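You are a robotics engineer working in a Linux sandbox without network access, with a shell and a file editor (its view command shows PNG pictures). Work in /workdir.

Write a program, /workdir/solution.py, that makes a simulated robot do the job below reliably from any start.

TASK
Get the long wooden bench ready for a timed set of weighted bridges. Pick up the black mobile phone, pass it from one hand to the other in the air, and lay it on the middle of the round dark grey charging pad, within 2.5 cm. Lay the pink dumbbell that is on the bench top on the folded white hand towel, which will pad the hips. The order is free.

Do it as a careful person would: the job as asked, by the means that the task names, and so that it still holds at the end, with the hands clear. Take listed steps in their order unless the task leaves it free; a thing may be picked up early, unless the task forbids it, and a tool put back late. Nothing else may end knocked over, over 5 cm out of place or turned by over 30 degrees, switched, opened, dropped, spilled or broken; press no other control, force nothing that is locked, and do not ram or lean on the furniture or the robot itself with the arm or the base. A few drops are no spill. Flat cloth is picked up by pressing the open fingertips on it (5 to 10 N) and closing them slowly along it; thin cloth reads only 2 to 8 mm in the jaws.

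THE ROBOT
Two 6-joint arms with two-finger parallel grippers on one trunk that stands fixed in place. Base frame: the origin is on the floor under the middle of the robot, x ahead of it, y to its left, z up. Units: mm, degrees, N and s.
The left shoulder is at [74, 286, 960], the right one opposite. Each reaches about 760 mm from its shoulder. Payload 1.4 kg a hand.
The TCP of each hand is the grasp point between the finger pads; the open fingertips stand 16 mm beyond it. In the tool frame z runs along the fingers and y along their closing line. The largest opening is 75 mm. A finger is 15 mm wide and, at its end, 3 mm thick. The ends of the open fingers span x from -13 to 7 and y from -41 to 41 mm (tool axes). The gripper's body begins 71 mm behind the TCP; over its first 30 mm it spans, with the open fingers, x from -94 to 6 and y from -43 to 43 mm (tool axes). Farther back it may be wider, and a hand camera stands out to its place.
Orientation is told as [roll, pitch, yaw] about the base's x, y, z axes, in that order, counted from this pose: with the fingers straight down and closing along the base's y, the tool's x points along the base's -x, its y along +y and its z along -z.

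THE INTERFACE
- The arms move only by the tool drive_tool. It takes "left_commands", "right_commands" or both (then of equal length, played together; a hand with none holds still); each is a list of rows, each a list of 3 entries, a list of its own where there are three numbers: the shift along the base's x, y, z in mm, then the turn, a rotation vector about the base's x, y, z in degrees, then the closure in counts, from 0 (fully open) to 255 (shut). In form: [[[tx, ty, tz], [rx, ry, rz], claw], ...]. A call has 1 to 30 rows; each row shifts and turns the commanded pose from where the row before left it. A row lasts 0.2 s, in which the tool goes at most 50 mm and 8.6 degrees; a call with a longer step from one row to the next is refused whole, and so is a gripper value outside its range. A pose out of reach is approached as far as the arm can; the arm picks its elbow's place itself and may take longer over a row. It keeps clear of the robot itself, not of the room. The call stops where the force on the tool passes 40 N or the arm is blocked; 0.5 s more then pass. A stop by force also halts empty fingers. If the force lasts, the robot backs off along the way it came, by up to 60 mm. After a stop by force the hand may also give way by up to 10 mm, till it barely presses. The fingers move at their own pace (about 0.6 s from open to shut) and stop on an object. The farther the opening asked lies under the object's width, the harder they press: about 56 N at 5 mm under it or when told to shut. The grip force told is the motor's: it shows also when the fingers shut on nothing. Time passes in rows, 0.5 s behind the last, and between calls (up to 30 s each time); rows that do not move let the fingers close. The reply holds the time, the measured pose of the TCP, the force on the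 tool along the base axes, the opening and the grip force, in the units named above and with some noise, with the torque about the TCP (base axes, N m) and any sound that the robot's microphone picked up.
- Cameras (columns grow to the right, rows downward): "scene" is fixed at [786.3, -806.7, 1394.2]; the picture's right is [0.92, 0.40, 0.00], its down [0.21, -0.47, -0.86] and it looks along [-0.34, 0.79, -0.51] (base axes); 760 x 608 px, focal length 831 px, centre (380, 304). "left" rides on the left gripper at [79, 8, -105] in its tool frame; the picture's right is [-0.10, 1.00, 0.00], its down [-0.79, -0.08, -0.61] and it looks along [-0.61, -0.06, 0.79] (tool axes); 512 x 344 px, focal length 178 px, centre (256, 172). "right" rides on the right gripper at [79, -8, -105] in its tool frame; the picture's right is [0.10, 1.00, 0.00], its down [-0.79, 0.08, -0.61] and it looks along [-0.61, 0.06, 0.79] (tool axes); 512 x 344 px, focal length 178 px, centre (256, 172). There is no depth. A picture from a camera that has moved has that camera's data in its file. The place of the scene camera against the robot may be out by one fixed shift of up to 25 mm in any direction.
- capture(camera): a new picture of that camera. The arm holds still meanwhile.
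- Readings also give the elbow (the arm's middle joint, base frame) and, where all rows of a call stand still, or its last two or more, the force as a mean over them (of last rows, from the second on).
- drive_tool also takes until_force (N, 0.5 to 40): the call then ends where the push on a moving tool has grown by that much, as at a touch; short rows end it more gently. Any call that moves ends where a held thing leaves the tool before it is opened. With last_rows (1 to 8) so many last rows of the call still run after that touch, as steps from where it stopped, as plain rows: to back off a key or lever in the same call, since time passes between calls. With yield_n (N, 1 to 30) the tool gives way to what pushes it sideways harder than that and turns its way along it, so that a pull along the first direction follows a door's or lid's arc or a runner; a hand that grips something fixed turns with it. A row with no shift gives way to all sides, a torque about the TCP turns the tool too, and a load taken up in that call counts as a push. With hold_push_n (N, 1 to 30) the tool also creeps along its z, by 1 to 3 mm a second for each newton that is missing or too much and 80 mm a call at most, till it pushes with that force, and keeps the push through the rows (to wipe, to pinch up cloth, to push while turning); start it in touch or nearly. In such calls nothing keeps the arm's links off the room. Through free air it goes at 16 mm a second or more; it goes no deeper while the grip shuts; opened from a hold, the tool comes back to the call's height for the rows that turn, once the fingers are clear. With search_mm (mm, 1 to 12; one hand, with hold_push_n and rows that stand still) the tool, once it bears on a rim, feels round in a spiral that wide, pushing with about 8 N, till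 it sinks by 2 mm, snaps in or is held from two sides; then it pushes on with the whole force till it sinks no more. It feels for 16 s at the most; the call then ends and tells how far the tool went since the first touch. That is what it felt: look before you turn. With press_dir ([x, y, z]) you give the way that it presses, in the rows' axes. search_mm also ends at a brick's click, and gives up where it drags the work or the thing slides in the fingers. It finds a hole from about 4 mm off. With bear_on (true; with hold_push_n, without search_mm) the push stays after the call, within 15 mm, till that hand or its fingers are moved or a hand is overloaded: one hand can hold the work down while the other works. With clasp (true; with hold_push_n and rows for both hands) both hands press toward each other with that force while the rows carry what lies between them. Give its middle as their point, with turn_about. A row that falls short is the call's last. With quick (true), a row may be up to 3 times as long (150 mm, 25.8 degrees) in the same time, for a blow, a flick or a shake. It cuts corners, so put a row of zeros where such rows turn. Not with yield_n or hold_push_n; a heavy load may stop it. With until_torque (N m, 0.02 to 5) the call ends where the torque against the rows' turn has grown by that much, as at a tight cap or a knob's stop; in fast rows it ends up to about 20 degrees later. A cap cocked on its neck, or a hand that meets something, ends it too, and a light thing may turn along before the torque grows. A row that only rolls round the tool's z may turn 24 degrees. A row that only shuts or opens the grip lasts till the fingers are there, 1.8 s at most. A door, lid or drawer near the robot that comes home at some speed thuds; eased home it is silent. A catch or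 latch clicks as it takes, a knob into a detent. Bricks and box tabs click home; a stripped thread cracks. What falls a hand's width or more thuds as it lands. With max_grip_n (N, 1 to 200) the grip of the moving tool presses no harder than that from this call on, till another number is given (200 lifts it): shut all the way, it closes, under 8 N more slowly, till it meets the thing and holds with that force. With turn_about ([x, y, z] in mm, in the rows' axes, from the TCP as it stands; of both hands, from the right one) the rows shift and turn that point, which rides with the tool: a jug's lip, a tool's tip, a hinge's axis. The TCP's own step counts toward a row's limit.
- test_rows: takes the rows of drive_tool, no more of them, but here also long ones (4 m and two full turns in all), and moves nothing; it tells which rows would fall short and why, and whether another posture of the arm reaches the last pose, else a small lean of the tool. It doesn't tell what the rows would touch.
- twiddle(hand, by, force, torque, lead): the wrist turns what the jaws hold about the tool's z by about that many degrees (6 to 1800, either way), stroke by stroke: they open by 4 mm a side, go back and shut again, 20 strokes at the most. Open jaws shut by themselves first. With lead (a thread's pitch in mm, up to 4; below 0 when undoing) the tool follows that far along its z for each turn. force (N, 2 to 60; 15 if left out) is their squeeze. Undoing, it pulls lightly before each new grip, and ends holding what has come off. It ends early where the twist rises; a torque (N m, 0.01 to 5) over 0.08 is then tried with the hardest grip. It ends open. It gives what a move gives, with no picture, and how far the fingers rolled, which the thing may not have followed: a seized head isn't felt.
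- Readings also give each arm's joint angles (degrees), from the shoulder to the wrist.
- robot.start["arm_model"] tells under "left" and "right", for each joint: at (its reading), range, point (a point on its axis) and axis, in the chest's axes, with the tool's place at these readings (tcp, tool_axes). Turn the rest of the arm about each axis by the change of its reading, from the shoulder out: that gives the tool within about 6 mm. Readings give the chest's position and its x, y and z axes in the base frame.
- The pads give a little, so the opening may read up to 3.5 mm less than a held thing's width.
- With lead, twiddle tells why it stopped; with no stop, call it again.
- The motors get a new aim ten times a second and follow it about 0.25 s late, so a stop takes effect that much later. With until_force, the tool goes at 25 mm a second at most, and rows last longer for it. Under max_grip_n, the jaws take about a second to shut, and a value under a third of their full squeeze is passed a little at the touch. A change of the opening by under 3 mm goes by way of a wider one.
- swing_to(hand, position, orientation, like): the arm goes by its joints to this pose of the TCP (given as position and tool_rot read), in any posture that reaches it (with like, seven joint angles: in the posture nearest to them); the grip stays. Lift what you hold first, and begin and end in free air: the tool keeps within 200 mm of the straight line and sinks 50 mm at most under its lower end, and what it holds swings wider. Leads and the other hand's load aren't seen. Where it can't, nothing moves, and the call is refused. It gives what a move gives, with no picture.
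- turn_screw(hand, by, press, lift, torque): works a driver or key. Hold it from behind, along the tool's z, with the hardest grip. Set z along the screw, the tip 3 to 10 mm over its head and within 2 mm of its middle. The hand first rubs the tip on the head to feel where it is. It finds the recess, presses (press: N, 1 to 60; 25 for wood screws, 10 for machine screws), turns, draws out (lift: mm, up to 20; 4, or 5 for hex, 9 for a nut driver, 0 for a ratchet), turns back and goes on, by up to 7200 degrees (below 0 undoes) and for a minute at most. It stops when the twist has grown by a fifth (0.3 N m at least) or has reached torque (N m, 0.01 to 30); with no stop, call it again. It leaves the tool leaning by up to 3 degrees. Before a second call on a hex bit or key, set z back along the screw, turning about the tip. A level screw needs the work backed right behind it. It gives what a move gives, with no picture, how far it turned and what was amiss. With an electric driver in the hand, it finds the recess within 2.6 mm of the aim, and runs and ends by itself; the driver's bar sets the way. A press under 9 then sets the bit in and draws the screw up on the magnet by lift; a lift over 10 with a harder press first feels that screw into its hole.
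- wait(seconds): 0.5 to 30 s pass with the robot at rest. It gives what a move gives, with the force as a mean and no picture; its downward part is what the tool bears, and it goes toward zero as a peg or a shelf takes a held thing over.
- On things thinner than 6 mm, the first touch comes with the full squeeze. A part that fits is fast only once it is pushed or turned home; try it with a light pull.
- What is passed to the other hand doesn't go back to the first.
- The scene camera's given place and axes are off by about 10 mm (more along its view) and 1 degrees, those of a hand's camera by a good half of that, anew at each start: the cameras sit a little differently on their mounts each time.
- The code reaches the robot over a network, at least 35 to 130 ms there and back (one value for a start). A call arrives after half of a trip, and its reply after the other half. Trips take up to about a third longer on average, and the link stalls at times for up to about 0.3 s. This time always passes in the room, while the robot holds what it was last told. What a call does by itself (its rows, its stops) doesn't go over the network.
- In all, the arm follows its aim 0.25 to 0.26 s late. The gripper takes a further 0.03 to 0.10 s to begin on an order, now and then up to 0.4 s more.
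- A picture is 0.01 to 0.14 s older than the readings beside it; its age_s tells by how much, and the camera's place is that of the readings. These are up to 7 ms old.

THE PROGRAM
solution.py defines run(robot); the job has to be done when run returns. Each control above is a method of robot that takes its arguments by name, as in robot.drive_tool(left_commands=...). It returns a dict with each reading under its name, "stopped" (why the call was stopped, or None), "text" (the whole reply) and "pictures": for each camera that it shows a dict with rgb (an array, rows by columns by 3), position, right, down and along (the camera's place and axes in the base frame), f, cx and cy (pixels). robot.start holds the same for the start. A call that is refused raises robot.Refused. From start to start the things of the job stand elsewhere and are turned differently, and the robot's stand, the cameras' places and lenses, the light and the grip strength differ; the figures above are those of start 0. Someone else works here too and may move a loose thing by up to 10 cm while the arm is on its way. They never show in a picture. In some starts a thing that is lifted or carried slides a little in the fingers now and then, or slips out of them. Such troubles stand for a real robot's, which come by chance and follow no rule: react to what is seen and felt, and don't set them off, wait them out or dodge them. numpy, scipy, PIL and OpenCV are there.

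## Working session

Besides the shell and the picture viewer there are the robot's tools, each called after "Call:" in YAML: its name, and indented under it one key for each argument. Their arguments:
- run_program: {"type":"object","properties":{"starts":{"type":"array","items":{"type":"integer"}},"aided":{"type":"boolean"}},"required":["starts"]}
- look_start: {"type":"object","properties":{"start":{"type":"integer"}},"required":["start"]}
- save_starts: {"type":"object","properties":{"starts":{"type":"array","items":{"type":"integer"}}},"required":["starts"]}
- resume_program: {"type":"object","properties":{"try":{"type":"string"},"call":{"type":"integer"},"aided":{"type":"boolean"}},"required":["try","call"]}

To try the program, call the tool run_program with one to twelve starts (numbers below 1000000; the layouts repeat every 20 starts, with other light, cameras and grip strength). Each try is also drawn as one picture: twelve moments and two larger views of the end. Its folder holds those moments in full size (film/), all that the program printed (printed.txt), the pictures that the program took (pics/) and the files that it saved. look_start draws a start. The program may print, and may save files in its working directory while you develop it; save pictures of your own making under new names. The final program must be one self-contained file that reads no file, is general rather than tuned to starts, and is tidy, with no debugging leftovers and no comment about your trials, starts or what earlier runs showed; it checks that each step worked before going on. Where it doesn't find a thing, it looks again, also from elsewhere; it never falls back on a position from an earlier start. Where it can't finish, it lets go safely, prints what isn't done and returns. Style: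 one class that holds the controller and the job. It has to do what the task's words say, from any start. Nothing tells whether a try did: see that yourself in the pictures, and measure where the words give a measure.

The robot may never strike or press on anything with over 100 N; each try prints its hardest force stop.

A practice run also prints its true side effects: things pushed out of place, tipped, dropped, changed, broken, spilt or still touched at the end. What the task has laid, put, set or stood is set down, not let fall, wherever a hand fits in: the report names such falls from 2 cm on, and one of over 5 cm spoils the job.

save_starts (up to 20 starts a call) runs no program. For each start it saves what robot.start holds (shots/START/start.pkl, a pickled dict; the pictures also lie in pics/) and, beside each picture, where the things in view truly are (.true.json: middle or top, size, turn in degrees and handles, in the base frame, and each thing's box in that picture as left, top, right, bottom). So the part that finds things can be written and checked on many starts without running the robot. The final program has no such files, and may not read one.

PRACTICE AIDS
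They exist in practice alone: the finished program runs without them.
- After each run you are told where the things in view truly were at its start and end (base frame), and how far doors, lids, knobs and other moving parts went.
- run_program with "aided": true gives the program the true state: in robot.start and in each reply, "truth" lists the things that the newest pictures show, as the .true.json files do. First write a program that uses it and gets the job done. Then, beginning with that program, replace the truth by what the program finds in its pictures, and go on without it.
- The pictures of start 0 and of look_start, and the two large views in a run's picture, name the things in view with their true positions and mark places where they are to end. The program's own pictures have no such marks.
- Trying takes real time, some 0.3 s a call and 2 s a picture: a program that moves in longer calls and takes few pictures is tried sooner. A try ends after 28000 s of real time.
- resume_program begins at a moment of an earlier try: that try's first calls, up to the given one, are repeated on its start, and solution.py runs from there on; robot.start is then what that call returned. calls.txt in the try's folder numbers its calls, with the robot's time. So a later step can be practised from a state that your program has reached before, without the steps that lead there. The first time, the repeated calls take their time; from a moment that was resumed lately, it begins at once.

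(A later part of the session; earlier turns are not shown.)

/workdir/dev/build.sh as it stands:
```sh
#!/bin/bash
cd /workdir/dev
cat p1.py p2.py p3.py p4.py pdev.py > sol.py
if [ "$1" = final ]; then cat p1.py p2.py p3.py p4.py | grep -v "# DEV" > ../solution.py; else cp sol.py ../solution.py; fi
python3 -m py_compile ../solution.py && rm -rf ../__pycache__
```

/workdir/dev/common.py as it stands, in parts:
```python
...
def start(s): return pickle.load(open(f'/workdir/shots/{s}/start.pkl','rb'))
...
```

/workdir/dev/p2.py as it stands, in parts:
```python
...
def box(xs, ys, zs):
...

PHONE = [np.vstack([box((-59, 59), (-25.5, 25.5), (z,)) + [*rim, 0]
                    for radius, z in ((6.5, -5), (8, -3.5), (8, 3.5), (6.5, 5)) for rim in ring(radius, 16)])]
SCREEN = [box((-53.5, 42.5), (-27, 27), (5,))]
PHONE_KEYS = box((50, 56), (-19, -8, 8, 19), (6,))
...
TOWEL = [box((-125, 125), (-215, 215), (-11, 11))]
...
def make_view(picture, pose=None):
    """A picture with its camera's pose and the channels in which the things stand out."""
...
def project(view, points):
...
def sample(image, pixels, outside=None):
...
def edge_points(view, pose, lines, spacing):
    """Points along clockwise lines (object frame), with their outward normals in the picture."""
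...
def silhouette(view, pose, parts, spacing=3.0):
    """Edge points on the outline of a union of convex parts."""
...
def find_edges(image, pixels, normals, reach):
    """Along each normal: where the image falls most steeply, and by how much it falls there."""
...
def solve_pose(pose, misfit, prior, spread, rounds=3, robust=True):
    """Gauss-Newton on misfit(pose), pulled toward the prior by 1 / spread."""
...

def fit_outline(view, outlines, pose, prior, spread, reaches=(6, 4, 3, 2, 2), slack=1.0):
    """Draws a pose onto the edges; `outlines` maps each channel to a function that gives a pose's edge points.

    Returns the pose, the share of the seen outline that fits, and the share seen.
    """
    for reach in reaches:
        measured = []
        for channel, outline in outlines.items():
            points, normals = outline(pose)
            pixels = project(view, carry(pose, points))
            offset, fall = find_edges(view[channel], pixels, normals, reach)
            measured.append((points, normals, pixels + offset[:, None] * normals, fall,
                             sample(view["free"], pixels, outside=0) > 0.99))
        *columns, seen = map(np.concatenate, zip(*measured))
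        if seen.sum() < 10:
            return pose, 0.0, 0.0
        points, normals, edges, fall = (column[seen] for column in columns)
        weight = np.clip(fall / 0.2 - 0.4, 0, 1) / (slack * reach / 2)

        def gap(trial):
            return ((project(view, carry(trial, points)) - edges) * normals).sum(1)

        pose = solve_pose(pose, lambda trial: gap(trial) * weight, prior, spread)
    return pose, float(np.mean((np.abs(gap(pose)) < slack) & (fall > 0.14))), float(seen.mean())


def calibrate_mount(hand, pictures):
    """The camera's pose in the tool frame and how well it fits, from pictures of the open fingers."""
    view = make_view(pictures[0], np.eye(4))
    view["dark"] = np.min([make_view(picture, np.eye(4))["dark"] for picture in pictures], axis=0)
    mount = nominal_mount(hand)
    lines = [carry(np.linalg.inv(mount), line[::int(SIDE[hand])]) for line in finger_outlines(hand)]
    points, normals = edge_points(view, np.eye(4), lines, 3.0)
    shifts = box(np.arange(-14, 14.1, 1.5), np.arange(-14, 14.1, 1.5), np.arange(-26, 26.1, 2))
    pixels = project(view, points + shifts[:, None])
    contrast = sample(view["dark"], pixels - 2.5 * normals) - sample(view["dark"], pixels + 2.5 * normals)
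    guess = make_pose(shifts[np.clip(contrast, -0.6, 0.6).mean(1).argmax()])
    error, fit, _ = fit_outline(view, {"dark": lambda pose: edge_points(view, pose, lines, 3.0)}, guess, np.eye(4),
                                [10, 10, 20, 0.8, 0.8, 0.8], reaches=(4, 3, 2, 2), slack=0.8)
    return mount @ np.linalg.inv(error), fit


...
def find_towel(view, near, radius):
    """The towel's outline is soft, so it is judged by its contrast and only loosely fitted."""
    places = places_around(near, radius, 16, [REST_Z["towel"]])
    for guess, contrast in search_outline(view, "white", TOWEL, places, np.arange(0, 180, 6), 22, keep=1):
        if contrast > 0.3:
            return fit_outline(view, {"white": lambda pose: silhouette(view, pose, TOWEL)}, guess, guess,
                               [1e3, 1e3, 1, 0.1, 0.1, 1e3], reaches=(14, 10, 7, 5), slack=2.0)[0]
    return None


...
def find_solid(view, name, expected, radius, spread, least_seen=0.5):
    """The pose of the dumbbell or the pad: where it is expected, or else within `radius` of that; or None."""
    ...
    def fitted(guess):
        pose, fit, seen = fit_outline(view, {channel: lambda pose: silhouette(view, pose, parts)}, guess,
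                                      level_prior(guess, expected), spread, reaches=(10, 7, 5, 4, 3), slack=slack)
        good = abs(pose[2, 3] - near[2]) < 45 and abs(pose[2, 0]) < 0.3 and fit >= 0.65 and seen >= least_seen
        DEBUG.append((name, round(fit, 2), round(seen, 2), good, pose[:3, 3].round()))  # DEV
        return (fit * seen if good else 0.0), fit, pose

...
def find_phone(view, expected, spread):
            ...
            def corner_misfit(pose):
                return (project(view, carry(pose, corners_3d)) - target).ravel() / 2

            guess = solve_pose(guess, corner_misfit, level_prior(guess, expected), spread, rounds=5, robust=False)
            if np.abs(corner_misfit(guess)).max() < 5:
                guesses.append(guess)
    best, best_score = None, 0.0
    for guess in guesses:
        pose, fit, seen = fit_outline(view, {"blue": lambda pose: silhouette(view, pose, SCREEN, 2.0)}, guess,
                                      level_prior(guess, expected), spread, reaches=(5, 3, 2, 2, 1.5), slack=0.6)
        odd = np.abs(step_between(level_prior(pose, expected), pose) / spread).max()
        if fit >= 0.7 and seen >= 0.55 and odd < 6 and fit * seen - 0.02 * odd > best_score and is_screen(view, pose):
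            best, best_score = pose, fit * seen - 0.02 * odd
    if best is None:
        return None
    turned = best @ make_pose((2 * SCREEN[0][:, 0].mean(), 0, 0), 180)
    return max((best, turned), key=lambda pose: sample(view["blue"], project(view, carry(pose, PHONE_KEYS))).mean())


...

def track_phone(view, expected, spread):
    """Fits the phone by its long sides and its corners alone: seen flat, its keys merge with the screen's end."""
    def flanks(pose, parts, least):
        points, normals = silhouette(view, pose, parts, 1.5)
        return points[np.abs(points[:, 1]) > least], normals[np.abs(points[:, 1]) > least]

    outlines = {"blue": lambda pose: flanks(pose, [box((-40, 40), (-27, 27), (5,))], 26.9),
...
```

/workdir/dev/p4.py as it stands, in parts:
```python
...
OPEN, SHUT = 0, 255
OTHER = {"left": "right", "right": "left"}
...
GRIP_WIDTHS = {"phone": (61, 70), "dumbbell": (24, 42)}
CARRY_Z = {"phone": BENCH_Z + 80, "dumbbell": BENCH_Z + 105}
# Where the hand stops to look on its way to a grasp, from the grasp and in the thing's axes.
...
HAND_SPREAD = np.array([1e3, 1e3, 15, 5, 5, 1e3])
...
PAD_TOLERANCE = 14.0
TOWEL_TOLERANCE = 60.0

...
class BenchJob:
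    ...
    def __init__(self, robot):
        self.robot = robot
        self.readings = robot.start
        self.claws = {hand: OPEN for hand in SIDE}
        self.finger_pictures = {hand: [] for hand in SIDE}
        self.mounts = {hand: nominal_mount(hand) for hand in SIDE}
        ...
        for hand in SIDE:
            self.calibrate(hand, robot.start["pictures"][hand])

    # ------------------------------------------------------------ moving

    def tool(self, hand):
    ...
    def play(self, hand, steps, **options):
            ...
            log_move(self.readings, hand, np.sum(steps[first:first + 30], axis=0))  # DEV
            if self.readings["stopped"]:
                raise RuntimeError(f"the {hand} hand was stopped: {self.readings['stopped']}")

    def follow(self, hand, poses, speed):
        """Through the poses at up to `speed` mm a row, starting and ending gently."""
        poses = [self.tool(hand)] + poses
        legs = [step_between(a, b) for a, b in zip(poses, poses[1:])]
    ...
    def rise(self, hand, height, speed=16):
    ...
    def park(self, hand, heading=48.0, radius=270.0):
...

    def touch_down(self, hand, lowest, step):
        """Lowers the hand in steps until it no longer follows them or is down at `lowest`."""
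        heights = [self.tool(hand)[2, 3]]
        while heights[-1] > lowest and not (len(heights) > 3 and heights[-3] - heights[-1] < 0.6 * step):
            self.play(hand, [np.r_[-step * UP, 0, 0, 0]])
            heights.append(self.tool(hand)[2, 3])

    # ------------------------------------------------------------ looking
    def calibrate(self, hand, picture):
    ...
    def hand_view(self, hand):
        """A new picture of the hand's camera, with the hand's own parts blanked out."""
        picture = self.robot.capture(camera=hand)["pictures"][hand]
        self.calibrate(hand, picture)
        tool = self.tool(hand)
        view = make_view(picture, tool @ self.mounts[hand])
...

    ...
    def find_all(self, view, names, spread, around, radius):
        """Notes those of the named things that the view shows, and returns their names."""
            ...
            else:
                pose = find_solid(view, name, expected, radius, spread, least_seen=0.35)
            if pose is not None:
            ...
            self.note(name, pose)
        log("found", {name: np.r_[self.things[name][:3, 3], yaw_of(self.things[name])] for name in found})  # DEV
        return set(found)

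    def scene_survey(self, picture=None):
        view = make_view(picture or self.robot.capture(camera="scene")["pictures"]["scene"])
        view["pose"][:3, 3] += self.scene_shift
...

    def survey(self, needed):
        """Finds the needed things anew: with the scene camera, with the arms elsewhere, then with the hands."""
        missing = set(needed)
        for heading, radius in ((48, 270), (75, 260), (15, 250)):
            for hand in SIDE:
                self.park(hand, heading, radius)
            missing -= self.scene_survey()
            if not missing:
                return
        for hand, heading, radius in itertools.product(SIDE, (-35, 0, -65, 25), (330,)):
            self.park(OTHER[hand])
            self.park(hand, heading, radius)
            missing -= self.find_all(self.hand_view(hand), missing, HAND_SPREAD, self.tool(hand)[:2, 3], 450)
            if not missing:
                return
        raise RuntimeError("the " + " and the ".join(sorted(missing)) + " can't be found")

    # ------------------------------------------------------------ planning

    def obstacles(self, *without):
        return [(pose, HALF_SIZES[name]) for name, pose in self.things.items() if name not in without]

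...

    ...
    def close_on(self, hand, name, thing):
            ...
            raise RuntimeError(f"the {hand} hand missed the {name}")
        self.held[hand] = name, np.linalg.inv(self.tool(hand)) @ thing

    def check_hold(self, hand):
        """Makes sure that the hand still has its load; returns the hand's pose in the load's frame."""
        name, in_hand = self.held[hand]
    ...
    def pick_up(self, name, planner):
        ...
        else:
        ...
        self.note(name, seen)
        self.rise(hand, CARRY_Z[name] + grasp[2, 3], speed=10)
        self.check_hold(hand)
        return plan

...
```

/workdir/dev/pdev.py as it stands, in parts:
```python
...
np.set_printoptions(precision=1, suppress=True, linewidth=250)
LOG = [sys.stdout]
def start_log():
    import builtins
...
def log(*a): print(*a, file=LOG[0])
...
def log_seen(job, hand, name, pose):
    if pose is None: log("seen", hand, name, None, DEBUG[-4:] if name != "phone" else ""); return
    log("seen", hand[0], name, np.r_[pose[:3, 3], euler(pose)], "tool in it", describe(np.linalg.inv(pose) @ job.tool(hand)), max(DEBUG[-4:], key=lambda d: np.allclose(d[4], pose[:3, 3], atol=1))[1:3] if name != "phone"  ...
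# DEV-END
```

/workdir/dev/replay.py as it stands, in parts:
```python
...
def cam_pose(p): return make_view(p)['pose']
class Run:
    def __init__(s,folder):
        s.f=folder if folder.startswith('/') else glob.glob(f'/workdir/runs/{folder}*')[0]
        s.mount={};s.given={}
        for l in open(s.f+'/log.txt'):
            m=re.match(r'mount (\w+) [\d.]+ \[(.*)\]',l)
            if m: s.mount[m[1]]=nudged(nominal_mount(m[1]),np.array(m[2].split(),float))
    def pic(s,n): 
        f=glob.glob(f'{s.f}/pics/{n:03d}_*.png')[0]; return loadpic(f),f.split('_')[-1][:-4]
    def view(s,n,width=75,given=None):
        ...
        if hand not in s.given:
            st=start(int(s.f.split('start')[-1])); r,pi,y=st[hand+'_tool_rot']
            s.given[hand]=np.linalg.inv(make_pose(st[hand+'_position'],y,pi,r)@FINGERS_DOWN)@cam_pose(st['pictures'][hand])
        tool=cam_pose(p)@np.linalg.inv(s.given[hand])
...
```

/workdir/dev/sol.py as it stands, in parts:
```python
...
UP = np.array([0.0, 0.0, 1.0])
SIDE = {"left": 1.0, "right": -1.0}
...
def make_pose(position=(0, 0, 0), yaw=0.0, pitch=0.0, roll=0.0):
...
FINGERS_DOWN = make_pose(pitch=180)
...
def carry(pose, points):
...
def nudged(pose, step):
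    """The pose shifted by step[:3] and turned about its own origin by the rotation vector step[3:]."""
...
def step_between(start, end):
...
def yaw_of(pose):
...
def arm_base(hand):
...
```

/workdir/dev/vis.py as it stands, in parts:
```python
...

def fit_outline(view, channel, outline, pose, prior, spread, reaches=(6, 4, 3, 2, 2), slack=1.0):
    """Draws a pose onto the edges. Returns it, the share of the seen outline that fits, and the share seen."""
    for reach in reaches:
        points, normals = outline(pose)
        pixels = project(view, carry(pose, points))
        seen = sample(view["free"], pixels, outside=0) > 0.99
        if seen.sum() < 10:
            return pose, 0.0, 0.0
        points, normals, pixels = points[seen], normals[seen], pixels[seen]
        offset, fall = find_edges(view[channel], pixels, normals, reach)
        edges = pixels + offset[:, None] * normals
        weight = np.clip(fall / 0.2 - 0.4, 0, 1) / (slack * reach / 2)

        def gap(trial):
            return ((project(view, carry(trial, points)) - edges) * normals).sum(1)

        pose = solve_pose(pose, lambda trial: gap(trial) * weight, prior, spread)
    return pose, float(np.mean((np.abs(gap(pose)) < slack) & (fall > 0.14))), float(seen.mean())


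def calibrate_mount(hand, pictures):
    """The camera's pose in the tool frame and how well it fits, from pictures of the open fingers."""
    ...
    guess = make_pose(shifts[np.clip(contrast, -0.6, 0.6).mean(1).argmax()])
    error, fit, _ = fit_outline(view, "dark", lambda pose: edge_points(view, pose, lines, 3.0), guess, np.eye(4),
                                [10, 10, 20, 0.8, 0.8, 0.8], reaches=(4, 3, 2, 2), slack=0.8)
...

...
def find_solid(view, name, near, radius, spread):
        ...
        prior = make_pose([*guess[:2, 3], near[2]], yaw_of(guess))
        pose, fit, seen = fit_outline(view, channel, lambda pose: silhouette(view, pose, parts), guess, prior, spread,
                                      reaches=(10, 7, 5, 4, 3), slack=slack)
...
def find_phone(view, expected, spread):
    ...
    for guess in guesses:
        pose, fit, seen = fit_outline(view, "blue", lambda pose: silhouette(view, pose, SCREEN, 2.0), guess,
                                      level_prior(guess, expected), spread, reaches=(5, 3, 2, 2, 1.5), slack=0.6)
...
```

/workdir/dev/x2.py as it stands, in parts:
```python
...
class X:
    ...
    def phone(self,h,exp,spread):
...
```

View /workdir/out/t.jpg

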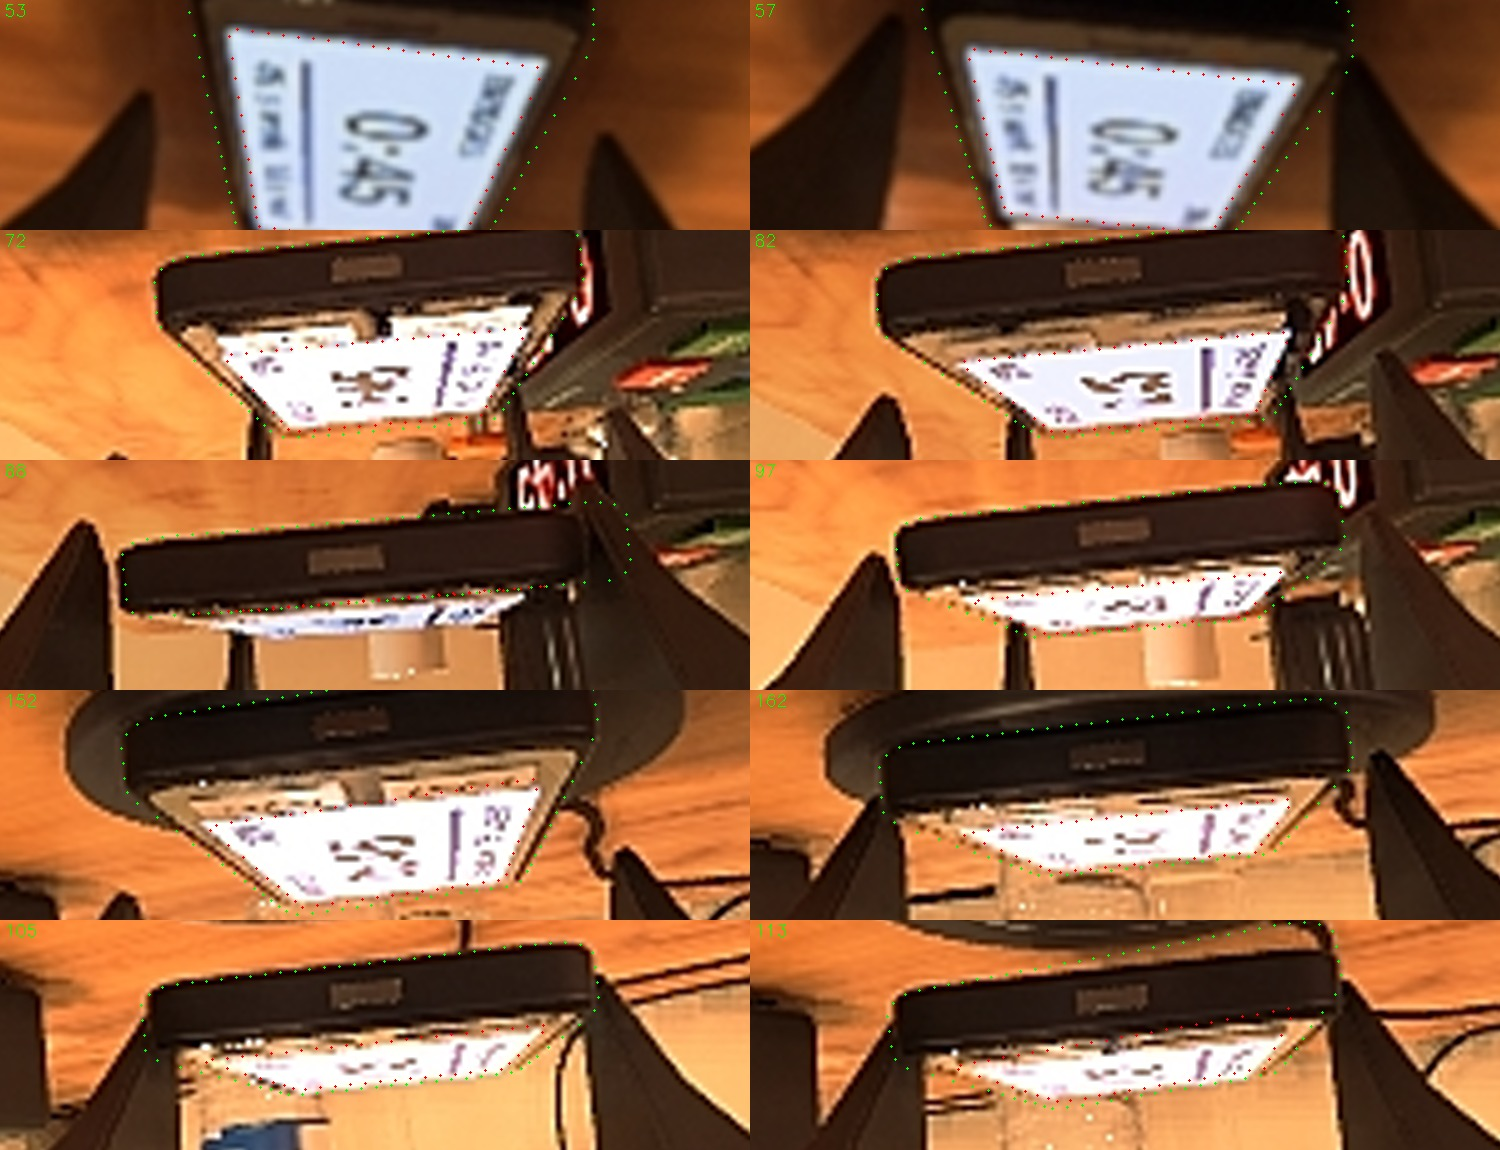

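```bash
cd /workdir/runs/007_start0; awk '/^plan dumbbell 1.1/{f=1} f{print} /^found/{if(f)exit}' log.txt | cut -c1-150; awk '/^plan phone 1.7/{f=1} f{print} /^gap/{if(f)exit}' log.txt | cut -c1-150
```

```text
plan dumbbell 1.1 left [ -0.  -0.   0.   0. -30.   0.]
  34.4 l [ 15. -43.  -5.  -9.   3.   2.] at [349.1 -88.2 935.9] [   0.  -30. -110.] F [ 2. -3.  2.] w 75.0 0.0 
mount left 0.98 [ 0.3  1.   1.5 -0.2  0.6  0.5]
seen l dumbbell [ 331.9 -140.3  813.9   -1.2   -2.5 -108.9] tool in it [-49.5  -3.1 124.2   1.4 -27.5  -1.8] (0.96, 1.0)
  37.2 l [ -9. -28. -47.   0.   0.   1.] at [ 342.1 -117.2  892.4] [  -0.  -31. -108.] F [-2.  5.  0.] w 75.0 0.0 
  38.0 l [-2.  1. -3.  1. -0. -0.] at [ 340.  -117.2  887.5] [  -0.  -30. -109.] F [-3.  5.  0.] w 75.0 0.1 
seen l dumbbell [ 329.5 -142.3  812.8   -1.2   -1.9 -109.2] tool in it [-24.7   0.1  75.5   1.2 -28.   -0.2] (0.94, 0.85)
  39.9 l [-11. -25. -23.  -0.  -0.  -0.] at [ 328.  -140.9  862.8] [  -0.  -29. -109.] F [-3.  6.  0.] w 75.0 0.1 
seen l dumbbell [ 329.9 -140.9  813.6   -0.9   -1.5 -109.1] tool in it [  1.9  -2.6  49.1   0.6 -27.9  -0.2] (0.96, 0.68)
  42.1 l [  2.  -0. -49.  -1.  -0.  -0.] at [ 332.  -143.8  817.3] [   1.  -30. -109.] F [-3.  3.  1.] w 75.0 0.1 
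  42.9 l [-2.  3. -4.  0.  0. -0.] at [ 329.1 -141.2  811.5] [   0.  -30. -109.] F [-2.  3.  1.] w 75.0 0.1 
  44.3 l [0. 0. 0. 0. 0. 0.] at [ 330.7 -142.4  811.4] [   1.  -30. -110.] F [-3.  4.  0.] w 33.0 56.2 
  47.0 l [ 0.  0. 74.  0.  0.  0.] at [ 318.7 -121.3  837.2] [  -6.  -25. -106.] F [ -3.   4. -11.] w 33.0 56.2 
  48.6 l [ 0.  0. 46.  0.  0.  0.] at [ 322.5 -125.1  885.2] [  -5.  -25. -107.] F [ -4.   5. -11.] w 32.9 56.1 
  54.1 l [246. 381.  -2.  -4.  -6.  49.] at [554.8 248.2 871.2] [ -1. -28. -59.] F [  5.  -1. -10.] w 32.9 55.5 
  55.7 l [ 14.   8. -21.  -1.  -2.  -0.] at [566.4 254.9 863.1] [  2. -30. -61.] F [-7. -2. -8.] w 32.9 55.6 
  56.7 l [  3.   1. -13.   0.   1.  -0.] at [564.9 255.9 846.3] [ -0. -30. -60.] F [ -9.  -1. -11.] w 32.9 55.9 
  57.7 l [ 0.  0. -5.  0.  0.  0.] at [567.7 255.9 846.9] [  1. -30. -60.] F [-2. -0. -8.] w 32.9 56.1 
  58.6 l [ 0.  0. -5.  0.  0.  0.] at [569.  256.4 844.3] [  1. -30. -61.] F [ 2. -0. -7.] w 32.9 56.0 
  59.4 l [ 0.  0. -5.  0.  0.  0.] at [568.  256.4 838.9] [  1. -30. -60.] F [ 2. -0. -6.] w 32.9 55.7 
  60.2 l [ 0.  0. -5.  0.  0.  0.] at [568.6 256.4 834.2] [  1. -30. -60.] F [ 5.  0. -7.] w 32.9 56.0 
  61.0 l [ 0.  0. -5.  0.  0.  0.] at [569.  256.1 831. ] [  1. -30. -61.] F [ 2. -0. -6.] w 32.9 55.7 
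  61.9 l [ 0.  0. -5.  0.  0.  0.] at [569.3 256.4 829.1] [  1. -30. -61.] F [ 2.  0. -5.] w 32.9 56.2 
  62.7 l [ 0.  0. -5.  0.  0.  0.] at [569.8 256.1 827.6] [  2. -30. -61.] F [ 2. -1. -3.] w 32.9 56.1 
  63.5 l [ 0.  0. -5.  0.  0.  0.] at [570.5 255.7 826.7] [  2. -31. -61.] F [ 3. -1. -3.] w 32.9 56.1 
  64.9 l [0. 0. 0. 0. 0. 0.] at [584.1 251.6 834.1] [  4. -34. -63.] F [ 0. -0. -2.] w 75.1 0.0 
  67.4 l [ 0.  0. 76.  0.  0.  0.] at [589.9 251.9 912.9] [  6. -34. -64.] F [-0.  0. -2.] w 75.1 0.1 
  71.8 l [-349.  249.   72.   -2.   21.  110.] at [245.6 499.4 995.4] [  1. -11.  47.] F [-1. -2. -2.] w 75.1 0.1 
found {'phone': array([ 449.8, -296. ,  785. ,   -0.6]), 'dumbbell': array([576.7, 278.1, 830. , 119.4]), 'pad': array([645.1, -77.7, 785. ,  13.5]), 
plan phone 1.7 right [-50.    0.   12.8   0.  -32.    0. ]
  94.2 r [-9. 16.  1.  0. -0. -3.] at [ 353.2 -280.   875.8] [  0. -32.  -3.] F [ 2. -1. -1.] w 75.2 0.1 
mount right 0.97 [  4.    2.9 -10.7   0.2   0.1  -0.2]
seen r phone [ 439.8 -283.9  792.5    1.9    0.2   -3.4] tool in it [-86.9   1.5  83.1  -2.  -32.2   1.6] 
  97.0 r [ 25.  -2. -30.   2.   0.  -1.] at [ 371.6 -280.6  844.8] [  2. -32.  -5.] F [-1.  1. -0.] w 75.2 0.1 
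  97.8 r [ 6. -1.  1.  0. -0.  0.] at [ 377.2 -282.1  844.4] [  3. -32.  -5.] F [-3.  1. -0.] w 75.2 0.1 
seen r phone [ 441.  -284.5  790.     1.9    0.    -3.4] tool in it [-63.9   0.4  54.3   0.4 -31.6  -0.2] 
  99.3 r [ 14.  -0. -25.  -0.  -0.  -0.] at [ 391.6 -282.1  821.9] [  2. -32.  -5.] F [-5.  0.  2.] w 75.2 0.1 
  100.1 r [-1. -0. -2. -0.  0.  0.] at [ 392.1 -282.8  819.7] [  2. -32.  -4.] F [-4.  1.  0.] w 75.2 0.1 
seen r phone [ 442.  -284.5  789.2    1.8   -0.3   -3.4] tool in it [-49.7  -0.3  30.9  -0.2 -31.6   0.2] 
  101.6 r [ -0.   1. -18.   0.  -0.  -0.] at [ 396.4 -281.5  805.3] [  2. -33.  -4.] F [0. 2. 3.] w 75.2 0.0 
  102.4 r [-4. -0. -4. -0.  1. -0.] at [ 392.9 -282.8  800.5] [  2. -32.  -5.] F [ 0. -0.  1.] w 75.2 0.1 
seen r phone [ 442.1 -284.2  787.9    1.8   -0.6   -3.5] tool in it [-49.1  -1.1  13.2  -0.2 -31.8  -0.2] 
  104.0 r [0. 0. 0. 0. 0. 0.] at [ 392.8 -282.   800.7] [  2. -32.  -5.] F [-0.  0.  2.] w 66.1 55.6 
  106.7 r [ 0.  0. 72.  0.  0.  0.] at [ 380.8 -282.3  859.9] [  2. -30.  -4.] F [-1. -0. -6.] w 66.1 55.7 
seen r phone [ 429.8 -284.9  844.8    1.5    2.3   -3.1] tool in it [-49.7   0.4  13.1  -0.1 -31.8  -0.4] 
meeting 0.3 [ 490.  -158.4  860. ] 96.00000000000001 [-54.    0.    8.7   0.  -48.    0. ]
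  109.2 r [ 0.  0. 13.  0.  0.  0.] at [ 381.5 -282.8  874.2] [  2. -30.  -4.] F [-0. -1. -4.] w 66.1 55.8 
  114.0 r [113.  75.  -1.   0.  -2.  99.] at [ 501.6 -212.8  879.1] [  0. -33.  94.] F [-7.  1. -3.] w 66.1 55.6 
seen r phone [ 497.3 -164.4  867.1    0.1   -0.7   95.2] tool in it [-48.5   0.2  12.7   0.3 -32.3  -0.6] 
gap 36.16586884591184
```

```bash
cd /workdir/dev; python3 - <<'E'
s=open('p2.py').read()
a=s.index('def fit_outline');b=s.index('def calibrate_mount')
s=s[:a]+'''def fit_outline(view, channel, outline, pose, prior, spread, reaches=(6, 4, 3, 2, 2), slack=1.0):
    """Draws a pose onto the edges. Returns it, the share of the seen outline that fits, and the share seen."""
    for reach in reaches:
        points, normals = outline(pose)
        pixels = project(view, carry(pose, points))
        seen = sample(view["free"], pixels, outside=0) > 0.99
        if seen.sum() < 10:
            return pose, 0.0, 0.0
        points, normals, pixels = points[seen], normals[seen], pixels[seen]
        offset, fall = find_edges(view[channel], pixels, normals, reach)
        edges = pixels + offset[:, None] * normals
        weight = np.clip(fall / 0.2 - 0.4, 0, 1) / (slack * reach / 2)

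        def gap(trial):
            return ((project(view, carry(trial, points)) - edges) * normals).sum(1)

        pose = solve_pose(pose, lambda trial: gap(trial) * weight, prior, spread)
    return pose, float(np.mean((np.abs(gap(pose)) < slack) & (fall > 0.14))), float(seen.mean())


'''+s[b:]
s=s.replace('{"dark": lambda pose: edge_points(view, pose, lines, 3.0)}','"dark", lambda pose: edge_points(view, pose, lines, 3.0)')
s=s.replace('{"white": lambda pose: silhouette(view, pose, TOWEL)}','"white", lambda pose: silhouette(view, pose, TOWEL)')
s=s.replace('{channel: lambda pose: silhouette(view, pose, parts)}','channel, lambda pose: silhouette(view, pose, parts)')
s=s.replace('{"blue": lambda pose: silhouette(view, pose, SCREEN, 2.0)}','"blue", lambda pose: silhouette(view, pose, SCREEN, 2.0)')
a=s.index('PHONE = [np.vstack');b=s.index('SCREEN = ')
s=s[:a]+'PHONE = [box((-67, 67), (-33.5, 33.5), (-5, 5))]\n'+s[b:]
s=s[:s.index('\n\ndef track_phone')]
s=s.replace('''    return max((best, turned), key=lambda pose: sample(view["blue"], project(view, carry(pose, PHONE_KEYS))).mean())
''','''    best = max((best, turned), key=lambda pose: sample(view["blue"], project(view, carry(pose, PHONE_KEYS))).mean())
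    # Seen flat, the keys merge with the screen, and the picture tells little about the place along the phone.
    eye, foreseen = carry(np.linalg.inv(best), [view["pose"][:3, 3], expected[:3, 3]])
    if eye[2] - 5 < 0.25 * np.hypot(eye[0], eye[1]) and abs(foreseen[0]) < 20:
        best = best @ make_pose((foreseen[0], 0, 0))
    return best
''')
s=s.replace('''        good = abs(pose[2, 3] - near[2]) < 45 and abs(pose[2, 0]) < 0.3 and fit >= 0.65 and seen >= least_seen
''','''        good = (abs(pose[2, 3] - near[2]) < 45 and abs(pose[2, 0]) < 0.3
                and seen >= least_seen and fit >= max(0.65, 1 - seen / 2))
''')
open('p2.py','w').write(s)

s=open('p4.py').read()
s=s.replace('''CARRY_Z = {''','''WEIGHTS = {"phone": 3.0, "dumbbell": 10.5}  # N, with some allowance for the joints' friction
JOINT_STIFFNESS = 80e3  # N mm / rad
CARRY_Z = {''')
s=s.replace('''        self.claws = {hand: OPEN for hand in SIDE}
''','''        self.aims = {hand: self.tool(hand) for hand in SIDE}
        self.claws = {hand: OPEN for hand in SIDE}
''')
s=s.replace('''            if self.readings["stopped"]:
                raise RuntimeError(f"the {hand} hand was stopped: {self.readings['stopped']}")
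''','''            if self.readings["stopped"]:
                self.aims[hand] = self.tool(hand)
                raise RuntimeError(f"the {hand} hand was stopped: {self.readings['stopped']}")
        for step in steps:
            self.aims[hand] = nudged(self.aims[hand], step)
''')
s=s.replace('''    def touch_down(self, hand, lowest, step):
        """Lowers the hand in steps until it no longer follows them or is down at `lowest`."""
        heights = [self.tool(hand)[2, 3]]
        while heights[-1] > lowest and not (len(heights) > 3 and heights[-3] - heights[-1] < 0.6 * step):
            self.play(hand, [np.r_[-step * UP, 0, 0, 0]])
            heights.append(self.tool(hand)[2, 3])
''','''    def take_load(self, hand, weight):
        """Tenses the soft arm by as much as the weight will bend it, so that the load then rises straight up."""
        sag = np.zeros(6)
        for joint in (arm_base(hand), self.readings[hand + "_elbow"]):
            lever = self.tool(hand)[:3, 3] - joint
            turn = np.cross(lever, -weight * UP) / JOINT_STIFFNESS
            sag += np.r_[np.cross(turn, lever), np.degrees(turn)]
        self.play(hand, [-sag / 4] * 4)

    def touch_down(self, hand, lowest, step):
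        """Lowers the hand until it no longer follows or is down at `lowest`, then lets the support take the load."""
        heights = [self.tool(hand)[2, 3]]
        while heights[-1] > lowest and not (len(heights) > 3 and heights[-3] - heights[-1] < 0.6 * step):
            self.play(hand, [np.r_[-step * UP, 0, 0, 0]])
            heights.append(self.tool(hand)[2, 3])
        tension = step_between(self.aims[hand], self.tool(hand))
        tension[2] = min(tension[2], 0)
        self.play(hand, [np.clip(tension, -60, 60) / 5] * 5)
''')
s=s.replace('''        self.held[hand] = name, np.linalg.inv(self.tool(hand)) @ thing

''','''        self.held[hand] = name, np.linalg.inv(self.tool(hand)) @ thing
        self.aims[hand] = self.tool(hand)

''')
s=s.replace('''        self.rise(hand, CARRY_Z[name] + grasp[2, 3], speed=10)
''','''        self.take_load(hand, WEIGHTS[name])
        self.rise(hand, CARRY_Z[name] + grasp[2, 3], speed=10)
''')
s=s.replace("pose = find_solid(view, name, expected, radius, spread, least_seen=0.35)","pose = find_solid(view, name, expected, radius, spread, least_seen=0.22)")
a=s.index('    def survey(self');b=s.index('    # ------------------------------------------------------------ planning')
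s=s[:a]+'''    def survey(self, needed):
        """Finds the needed things anew, in one picture if it can: from the scene camera, then from the hands."""
        missing = set(needed)
        for heading, radius in ((48, 270), (75, 260), (15, 250)):
            for hand in SIDE:
                self.park(hand, heading, radius)
            found = self.scene_survey()
            if needed <= found:
                return
            missing -= found
        for hand, heading in itertools.product(SIDE, (-35, 0, -65, 25)):
            self.park(OTHER[hand])
            self.park(hand, heading, 330)
            found = self.find_all(self.hand_view(hand), needed, HAND_SPREAD, self.tool(hand)[:2, 3], 450)
            if needed <= found:
                return
            missing -= found
        if missing:
            raise RuntimeError("the " + " and the ".join(sorted(missing)) + " can't be found")

'''+s[b:]
s=s.replace('TOWEL_TOLERANCE = 60.0','TOWEL_TOLERANCE = 50.0')
s=s.replace('''        picture = self.robot.capture(camera=hand)["pictures"][hand]
''','''        picture = self.robot.capture(camera=hand)["pictures"][hand]
        PICS[0] += 1  # DEV
''')
s=s.replace('''        view = make_view(picture or self.robot''','''        PICS[0] += picture is None  # DEV
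        view = make_view(picture or self.robot''')
s=s.replace('log("found", {name: np.r_[self.things[name][:3, 3], yaw_of(self.things[name])] for name in found})','log(f"found #{PICS[0]}", *[f"{name} {np.r_[self.things[name][:3, 3], yaw_of(self.things[name])].round()}" for name in found])')
open('p4.py','w').write(s)
s=open('pdev.py').read()
s=s.replace('LOG = [sys.stdout]','LOG = [sys.stdout]\nPICS = [0]').replace('log("seen", hand, name, None','log(f"seen #{PICS[0]}", hand, name, None').replace('log("seen", hand[0]','log(f"seen #{PICS[0]}", hand[0]')
open('pdev.py','w').write(s)
s=open('replay.py').read()
s=s.replace("""        f=glob.glob(f'{s.f}/pics/{n:03d}_*.png')[0];""","""        f=sorted(glob.glob(f'{s.f}/pics/*.png'),key=lambda f:int(f.split('/')[-1].split('_')[0]))[n+2];""")
s=s.replace("st=start(int(s.f.split('start')[-1])); r,pi,y=st[hand+'_tool_rot']\n            s.given[hand]=np.linalg.inv(make_pose(st[hand+'_position'],y,pi,r)@FINGERS_DOWN)@cam_pose(st['pictures'][hand])","s.given[hand]=s.logged[hand]")
s=s.replace("s.mount={};s.given={}","s.mount={};s.given={};s.logged={}").replace("            m=re.match(r'mount","            m=re.match(r'given (\\w+) (.*)',l)\n            if m: s.logged[m[1]]=np.array(eval(m[2]))\n            m=re.match(r'mount")
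open('replay.py','w').write(s)
s=open('p4.py').read()
s=s.replace('''            self.calibrate(hand, robot.start["pictures"][hand])
''','''            self.calibrate(hand, robot.start["pictures"][hand])
            log("given", hand, (np.linalg.inv(self.tool(hand)) @ make_view(robot.start["pictures"][hand])["pose"]).round(4).tolist())  # DEV
''')
open('p4.py','w').write(s)
E
./build.sh; python3 test_scene.py | tail -46 | awk '/nan/ || NR>40'
```

```text
[[-1.5  3.5]
 [-1.6 -2. ]
 [-2.7 -0.3]] [[3.2 4.4]
 [3.4 4.6]
 [3.9 3.5]]
```

Call:
run_program:
  starts: [1,2,3,4]

```text
start 1: the program ran to its end; ended at 143 s after 94 calls; force stops 0; side effects: none; picture: runs/008_start1/film.png
truly, at the start (base frame, mm): mobile phone middle [451.0, -234.0, 785.0], turned 0.0 degrees; charging pad top [580.0, -80.0, 790.0], turned 0.0 degrees; dumbbell middle [373.0, -88.0, 810.0], turned 177.0 degrees; hand towel middle [510.0, 220.0, 791.0]; trainer plunger middle [560.0, -530.0, 833.0], slid to -0.0 (shut 0.0, open 15.0); finger press trainer middle [560.0, -530.0, 797.0], turned 0.0 degrees; timer dial middle [590.0, -370.0, 855.0], turned to -0.0 degrees (shut -45.0, open 45.0); left bench drawer middle [453.0, 100.0, 649.0], slid to 0.0 (shut 0.0, open 360.0); phone start key middle [504.0, -248.0, 790.0], slid to -0.0 (shut 0.0, open 1.0); middle bench drawer middle [453.0, -430.0, 649.0], slid to 0.0 (shut 0.0, open 360.0); timer reset key middle [585.0, -312.0, 844.0], slid to -0.0 (shut 0.0, open 2.0); charging pad middle [580.0, -80.0, 785.0], turned 0.0 degrees; phone reset key middle [504.0, -220.0, 790.0], slid to -0.0 (shut 0.0, open 1.0); interval timer middle [595.0, -320.0, 811.0], turned -90.0 degrees; timer start key middle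 [585.0, -262.0, 844.0], slid to -0.0 (shut 0.0, open 2.0)
truly, at the end (base frame, mm): mobile phone middle [594.0, -82.0, 795.0], turned 164.0 degrees; charging pad top [580.0, -80.0, 790.0], turned 0.0 degrees; dumbbell middle [495.0, 225.0, 823.0], turned 103.0 degrees; hand towel middle [510.0, 220.0, 791.0]; trainer plunger middle [560.0, -530.0, 833.0], slid to -0.0 (shut 0.0, open 15.0); finger press trainer middle [560.0, -530.0, 797.0], turned 0.0 degrees; timer dial middle [590.0, -370.0, 855.0], turned to -0.0 degrees (shut -45.0, open 45.0); middle bench drawer middle [453.0, -430.0, 649.0], slid to 0.0 (shut 0.0, open 360.0); timer reset key middle [585.0, -312.0, 844.0], slid to -0.0 (shut 0.0, open 2.0); interval timer middle [595.0, -320.0, 811.0], turned -90.0 degrees; timer start key middle [585.0, -262.0, 844.0], slid to -0.0 (shut 0.0, open 2.0)
truly, parts that move: trainer plunger slides from 0 (shut) to 15 (open) mm: -0 at the start, -0 to -0 on the way, -0 at the end; timer dial turns from -45 (shut) to 45 (open) degrees: -0 at the start, -0 to -0 on the way, -0 at the end; left bench drawer slides from 0 (shut) to 360 (open) mm: 0 at the start, 0 to 0 on the way, 0 at the end; phone start key slides from 0 (shut) to 1 (open) mm: -0 at the start, -0 to -0 on the way, -0 at the end; middle bench drawer slides from 0 (shut) to 360 (open) mm: 0 at the start, 0 to 0 on the way, 0 at the end; timer reset key slides from 0 (shut) to 2 (open) mm: -0 at the start, -0 to -0 on the way, -0 at the end; phone reset key slides from 0 (shut) to 1 (open) mm: -0 at the start, -0 to -0 on the way, -0 at the end; timer start key slides from 0 (shut) to 2 (open) mm: -0 at the start, -0 to -0 on the way, -0 at the end
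Done.

start 2: the program ran to its end; ended at 157 s after 102 calls; force stops 0; side effects: none; picture: runs/008_start2/film.png
truly, at the start (base frame, mm): mobile phone middle [550.0, -182.0, 785.0], turned 0.0 degrees; charging pad top [630.0, -80.0, 790.0], turned 0.0 degrees; dumbbell middle [355.0, 37.0, 810.0], turned 62.0 degrees; hand towel middle [560.0, 220.0, 791.0]; trainer plunger middle [610.0, -530.0, 833.0], slid to -0.0 (shut 0.0, open 15.0); finger press trainer middle [610.0, -530.0, 797.0], turned 0.0 degrees; left bench drawer middle [503.0, 100.0, 649.0], slid to 0.0 (shut 0.0, open 360.0); timer dial middle [640.0, -370.0, 855.0], turned to -0.0 degrees (shut -45.0, open 45.0); middle bench drawer middle [503.0, -430.0, 649.0], slid to 0.0 (shut 0.0, open 360.0); timer reset key middle [635.0, -312.0, 844.0], slid to -0.0 (shut 0.0, open 2.0); interval timer middle [645.0, -320.0, 811.0], turned -90.0 degrees; timer start key middle [635.0, -262.0, 844.0], slid to -0.0 (shut 0.0, open 2.0)
truly, at the end (base frame, mm): mobile phone middle [640.0, -85.0, 795.0], turned 149.0 degrees; charging pad top [630.0, -80.0, 790.0], turned 0.0 degrees; dumbbell middle [550.0, 204.0, 823.0], turned 109.0 degrees; hand towel middle [560.0, 220.0, 791.0]; trainer plunger middle [610.0, -530.0, 833.0], slid to -0.0 (shut 0.0, open 15.0); finger press trainer middle [610.0, -530.0, 797.0], turned 0.0 degrees; middle bench drawer middle [503.0, -430.0, 649.0], slid to 0.0 (shut 0.0, open 360.0); timer dial middle [640.0, -370.0, 855.0], turned to -0.0 degrees (shut -45.0, open 45.0); timer reset key middle [635.0, -312.0, 844.0], slid to -0.0 (shut 0.0, open 2.0)
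truly, parts that move: trainer plunger slides from 0 (shut) to 15 (open) mm: -0 at the start, -0 to -0 on the way, -0 at the end; left bench drawer slides from 0 (shut) to 360 (open) mm: 0 at the start, 0 to 0 on the way, 0 at the end; timer dial turns from -45 (shut) to 45 (open) degrees: -0 at the start, -0 to -0 on the way, -0 at the end; middle bench drawer slides from 0 (shut) to 360 (open) mm: 0 at the start, 0 to 0 on the way, 0 at the end; timer reset key slides from 0 (shut) to 2 (open) mm: -0 at the start, -0 to -0 on the way, -0 at the end; timer start key slides from 0 (shut) to 2 (open) mm: -0 at the start, -0 to -0 on the way, -0 at the end; phone reset key slides from 0 (shut) to 1 (open) mm: -0 at the start, -0 to -0 on the way, -0 at the end; phone start key slides from 0 (shut) to 1 (open) mm: -0 at the start, -0 to -0 on the way, -0 at the end
Done.

start 3: the program ran to its end; ended at 188 s after 124 calls; force stops 0; side effects: none; picture: runs/008_start3/film.png
truly, at the start (base frame, mm): mobile phone middle [442.0, -162.0, 785.0], turned 0.0 degrees; charging pad top [630.0, -30.0, 790.0], turned 0.0 degrees; dumbbell middle [376.0, -19.0, 810.0], turned -156.0 degrees; hand towel middle [560.0, 270.0, 791.0]; trainer plunger middle [610.0, -480.0, 833.0], slid to -0.0 (shut 0.0, open 15.0); finger press trainer middle [610.0, -480.0, 797.0], turned 0.0 degrees; phone reset key middle [495.0, -148.0, 790.0], slid to -0.0 (shut 0.0, open 1.0); phone start key middle [495.0, -176.0, 790.0], slid to -0.0 (shut 0.0, open 1.0); timer dial middle [640.0, -320.0, 855.0], turned to -0.0 degrees (shut -45.0, open 45.0); middle bench drawer middle [503.0, -380.0, 649.0], slid to 0.0 (shut 0.0, open 360.0)
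truly, at the end (base frame, mm): mobile phone middle [640.0, -23.0, 795.0], turned -155.0 degrees; charging pad top [630.0, -30.0, 790.0], turned 0.0 degrees; dumbbell middle [562.0, 271.0, 823.0], turned -102.0 degrees; hand towel middle [560.0, 270.0, 791.0]; trainer plunger middle [610.0, -480.0, 833.0], slid to -0.0 (shut 0.0, open 15.0); finger press trainer middle [610.0, -480.0, 797.0], turned 0.0 degrees
truly, parts that move: trainer plunger slides from 0 (shut) to 15 (open) mm: -0 at the start, -0 to -0 on the way, -0 at the end; phone reset key slides from 0 (shut) to 1 (open) mm: -0 at the start, -0 to -0 on the way, -0 at the end; phone start key slides from 0 (shut) to 1 (open) mm: -0 at the start, -0 to -0 on the way, -0 at the end; timer dial turns from -45 (shut) to 45 (open) degrees: -0 at the start, -0 to -0 on the way, -0 at the end; middle bench drawer slides from 0 (shut) to 360 (open) mm: 0 at the start, 0 to 0 on the way, 0 at the end; left bench drawer slides from 0 (shut) to 360 (open) mm: 0 at the start, 0 to 0 on the way, 0 at the end; timer start key slides from 0 (shut) to 2 (open) mm: -0 at the start, -0 to -0 on the way, -0 at the end; timer reset key slides from 0 (shut) to 2 (open) mm: -0 at the start, -0 to -0 on the way, -0 at the end
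Trouble: the phone has moved.
Done.

start 4: the program ran to its end; ended at 210 s after 156 calls; force stops 0; side effects: none; picture: runs/008_start4/film.png
truly, at the start (base frame, mm): mobile phone middle [392.0, -205.0, 785.0], turned 0.0 degrees; charging pad top [630.0, 20.0, 790.0], turned 0.0 degrees; dumbbell middle [424.0, 24.0, 810.0], turned 25.0 degrees; hand towel middle [560.0, 320.0, 791.0]; phone start key middle [445.0, -219.0, 790.0], slid to -0.0 (shut 0.0, open 1.0); phone reset key middle [445.0, -191.0, 790.0], slid to -0.0 (shut 0.0, open 1.0); trainer plunger middle [610.0, -430.0, 833.0], slid to -0.0 (shut 0.0, open 15.0); finger press trainer middle [610.0, -430.0, 797.0], turned 0.0 degrees; left bench drawer middle [503.0, 200.0, 649.0], slid to 0.0 (shut 0.0, open 360.0); charging pad middle [630.0, 20.0, 785.0], turned 0.0 degrees; timer dial middle [640.0, -270.0, 855.0], turned to -0.0 degrees (shut -45.0, open 45.0); middle bench drawer middle [503.0, -330.0, 649.0], slid to 0.0 (shut 0.0, open 360.0)
truly, at the end (base frame, mm): mobile phone middle [642.0, 17.0, 795.0], turned 156.0 degrees; charging pad top [630.0, 20.0, 790.0], turned 0.0 degrees; dumbbell middle [560.0, 301.0, 823.0], turned 79.0 degrees; hand towel middle [560.0, 320.0, 791.0]; trainer plunger middle [610.0, -430.0, 833.0], slid to -0.0 (shut 0.0, open 15.0); finger press trainer middle [610.0, -430.0, 797.0], turned 0.0 degrees
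truly, parts that move: phone start key slides from 0 (shut) to 1 (open) mm: -0 at the start, -0 to -0 on the way, -0 at the end; phone reset key slides from 0 (shut) to 1 (open) mm: -0 at the start, -0 to -0 on the way, -0 at the end; trainer plunger slides from 0 (shut) to 15 (open) mm: -0 at the start, -0 to -0 on the way, -0 at the end; left bench drawer slides from 0 (shut) to 360 (open) mm: 0 at the start, 0 to 0 on the way, 0 at the end; timer dial turns from -45 (shut) to 45 (open) degrees: -0 at the start, -0 to -0 on the way, -0 at the end; middle bench drawer slides from 0 (shut) to 360 (open) mm: 0 at the start, 0 to 0 on the way, 0 at the end; timer start key slides from 0 (shut) to 2 (open) mm: -0 at the start, -0 to -0 on the way, -0 at the end; timer reset key slides from 0 (shut) to 2 (open) mm: -0 at the start, -0 to -0 on the way, -0 at the end
Trouble: the left hand does not see the pad.
Done.
```

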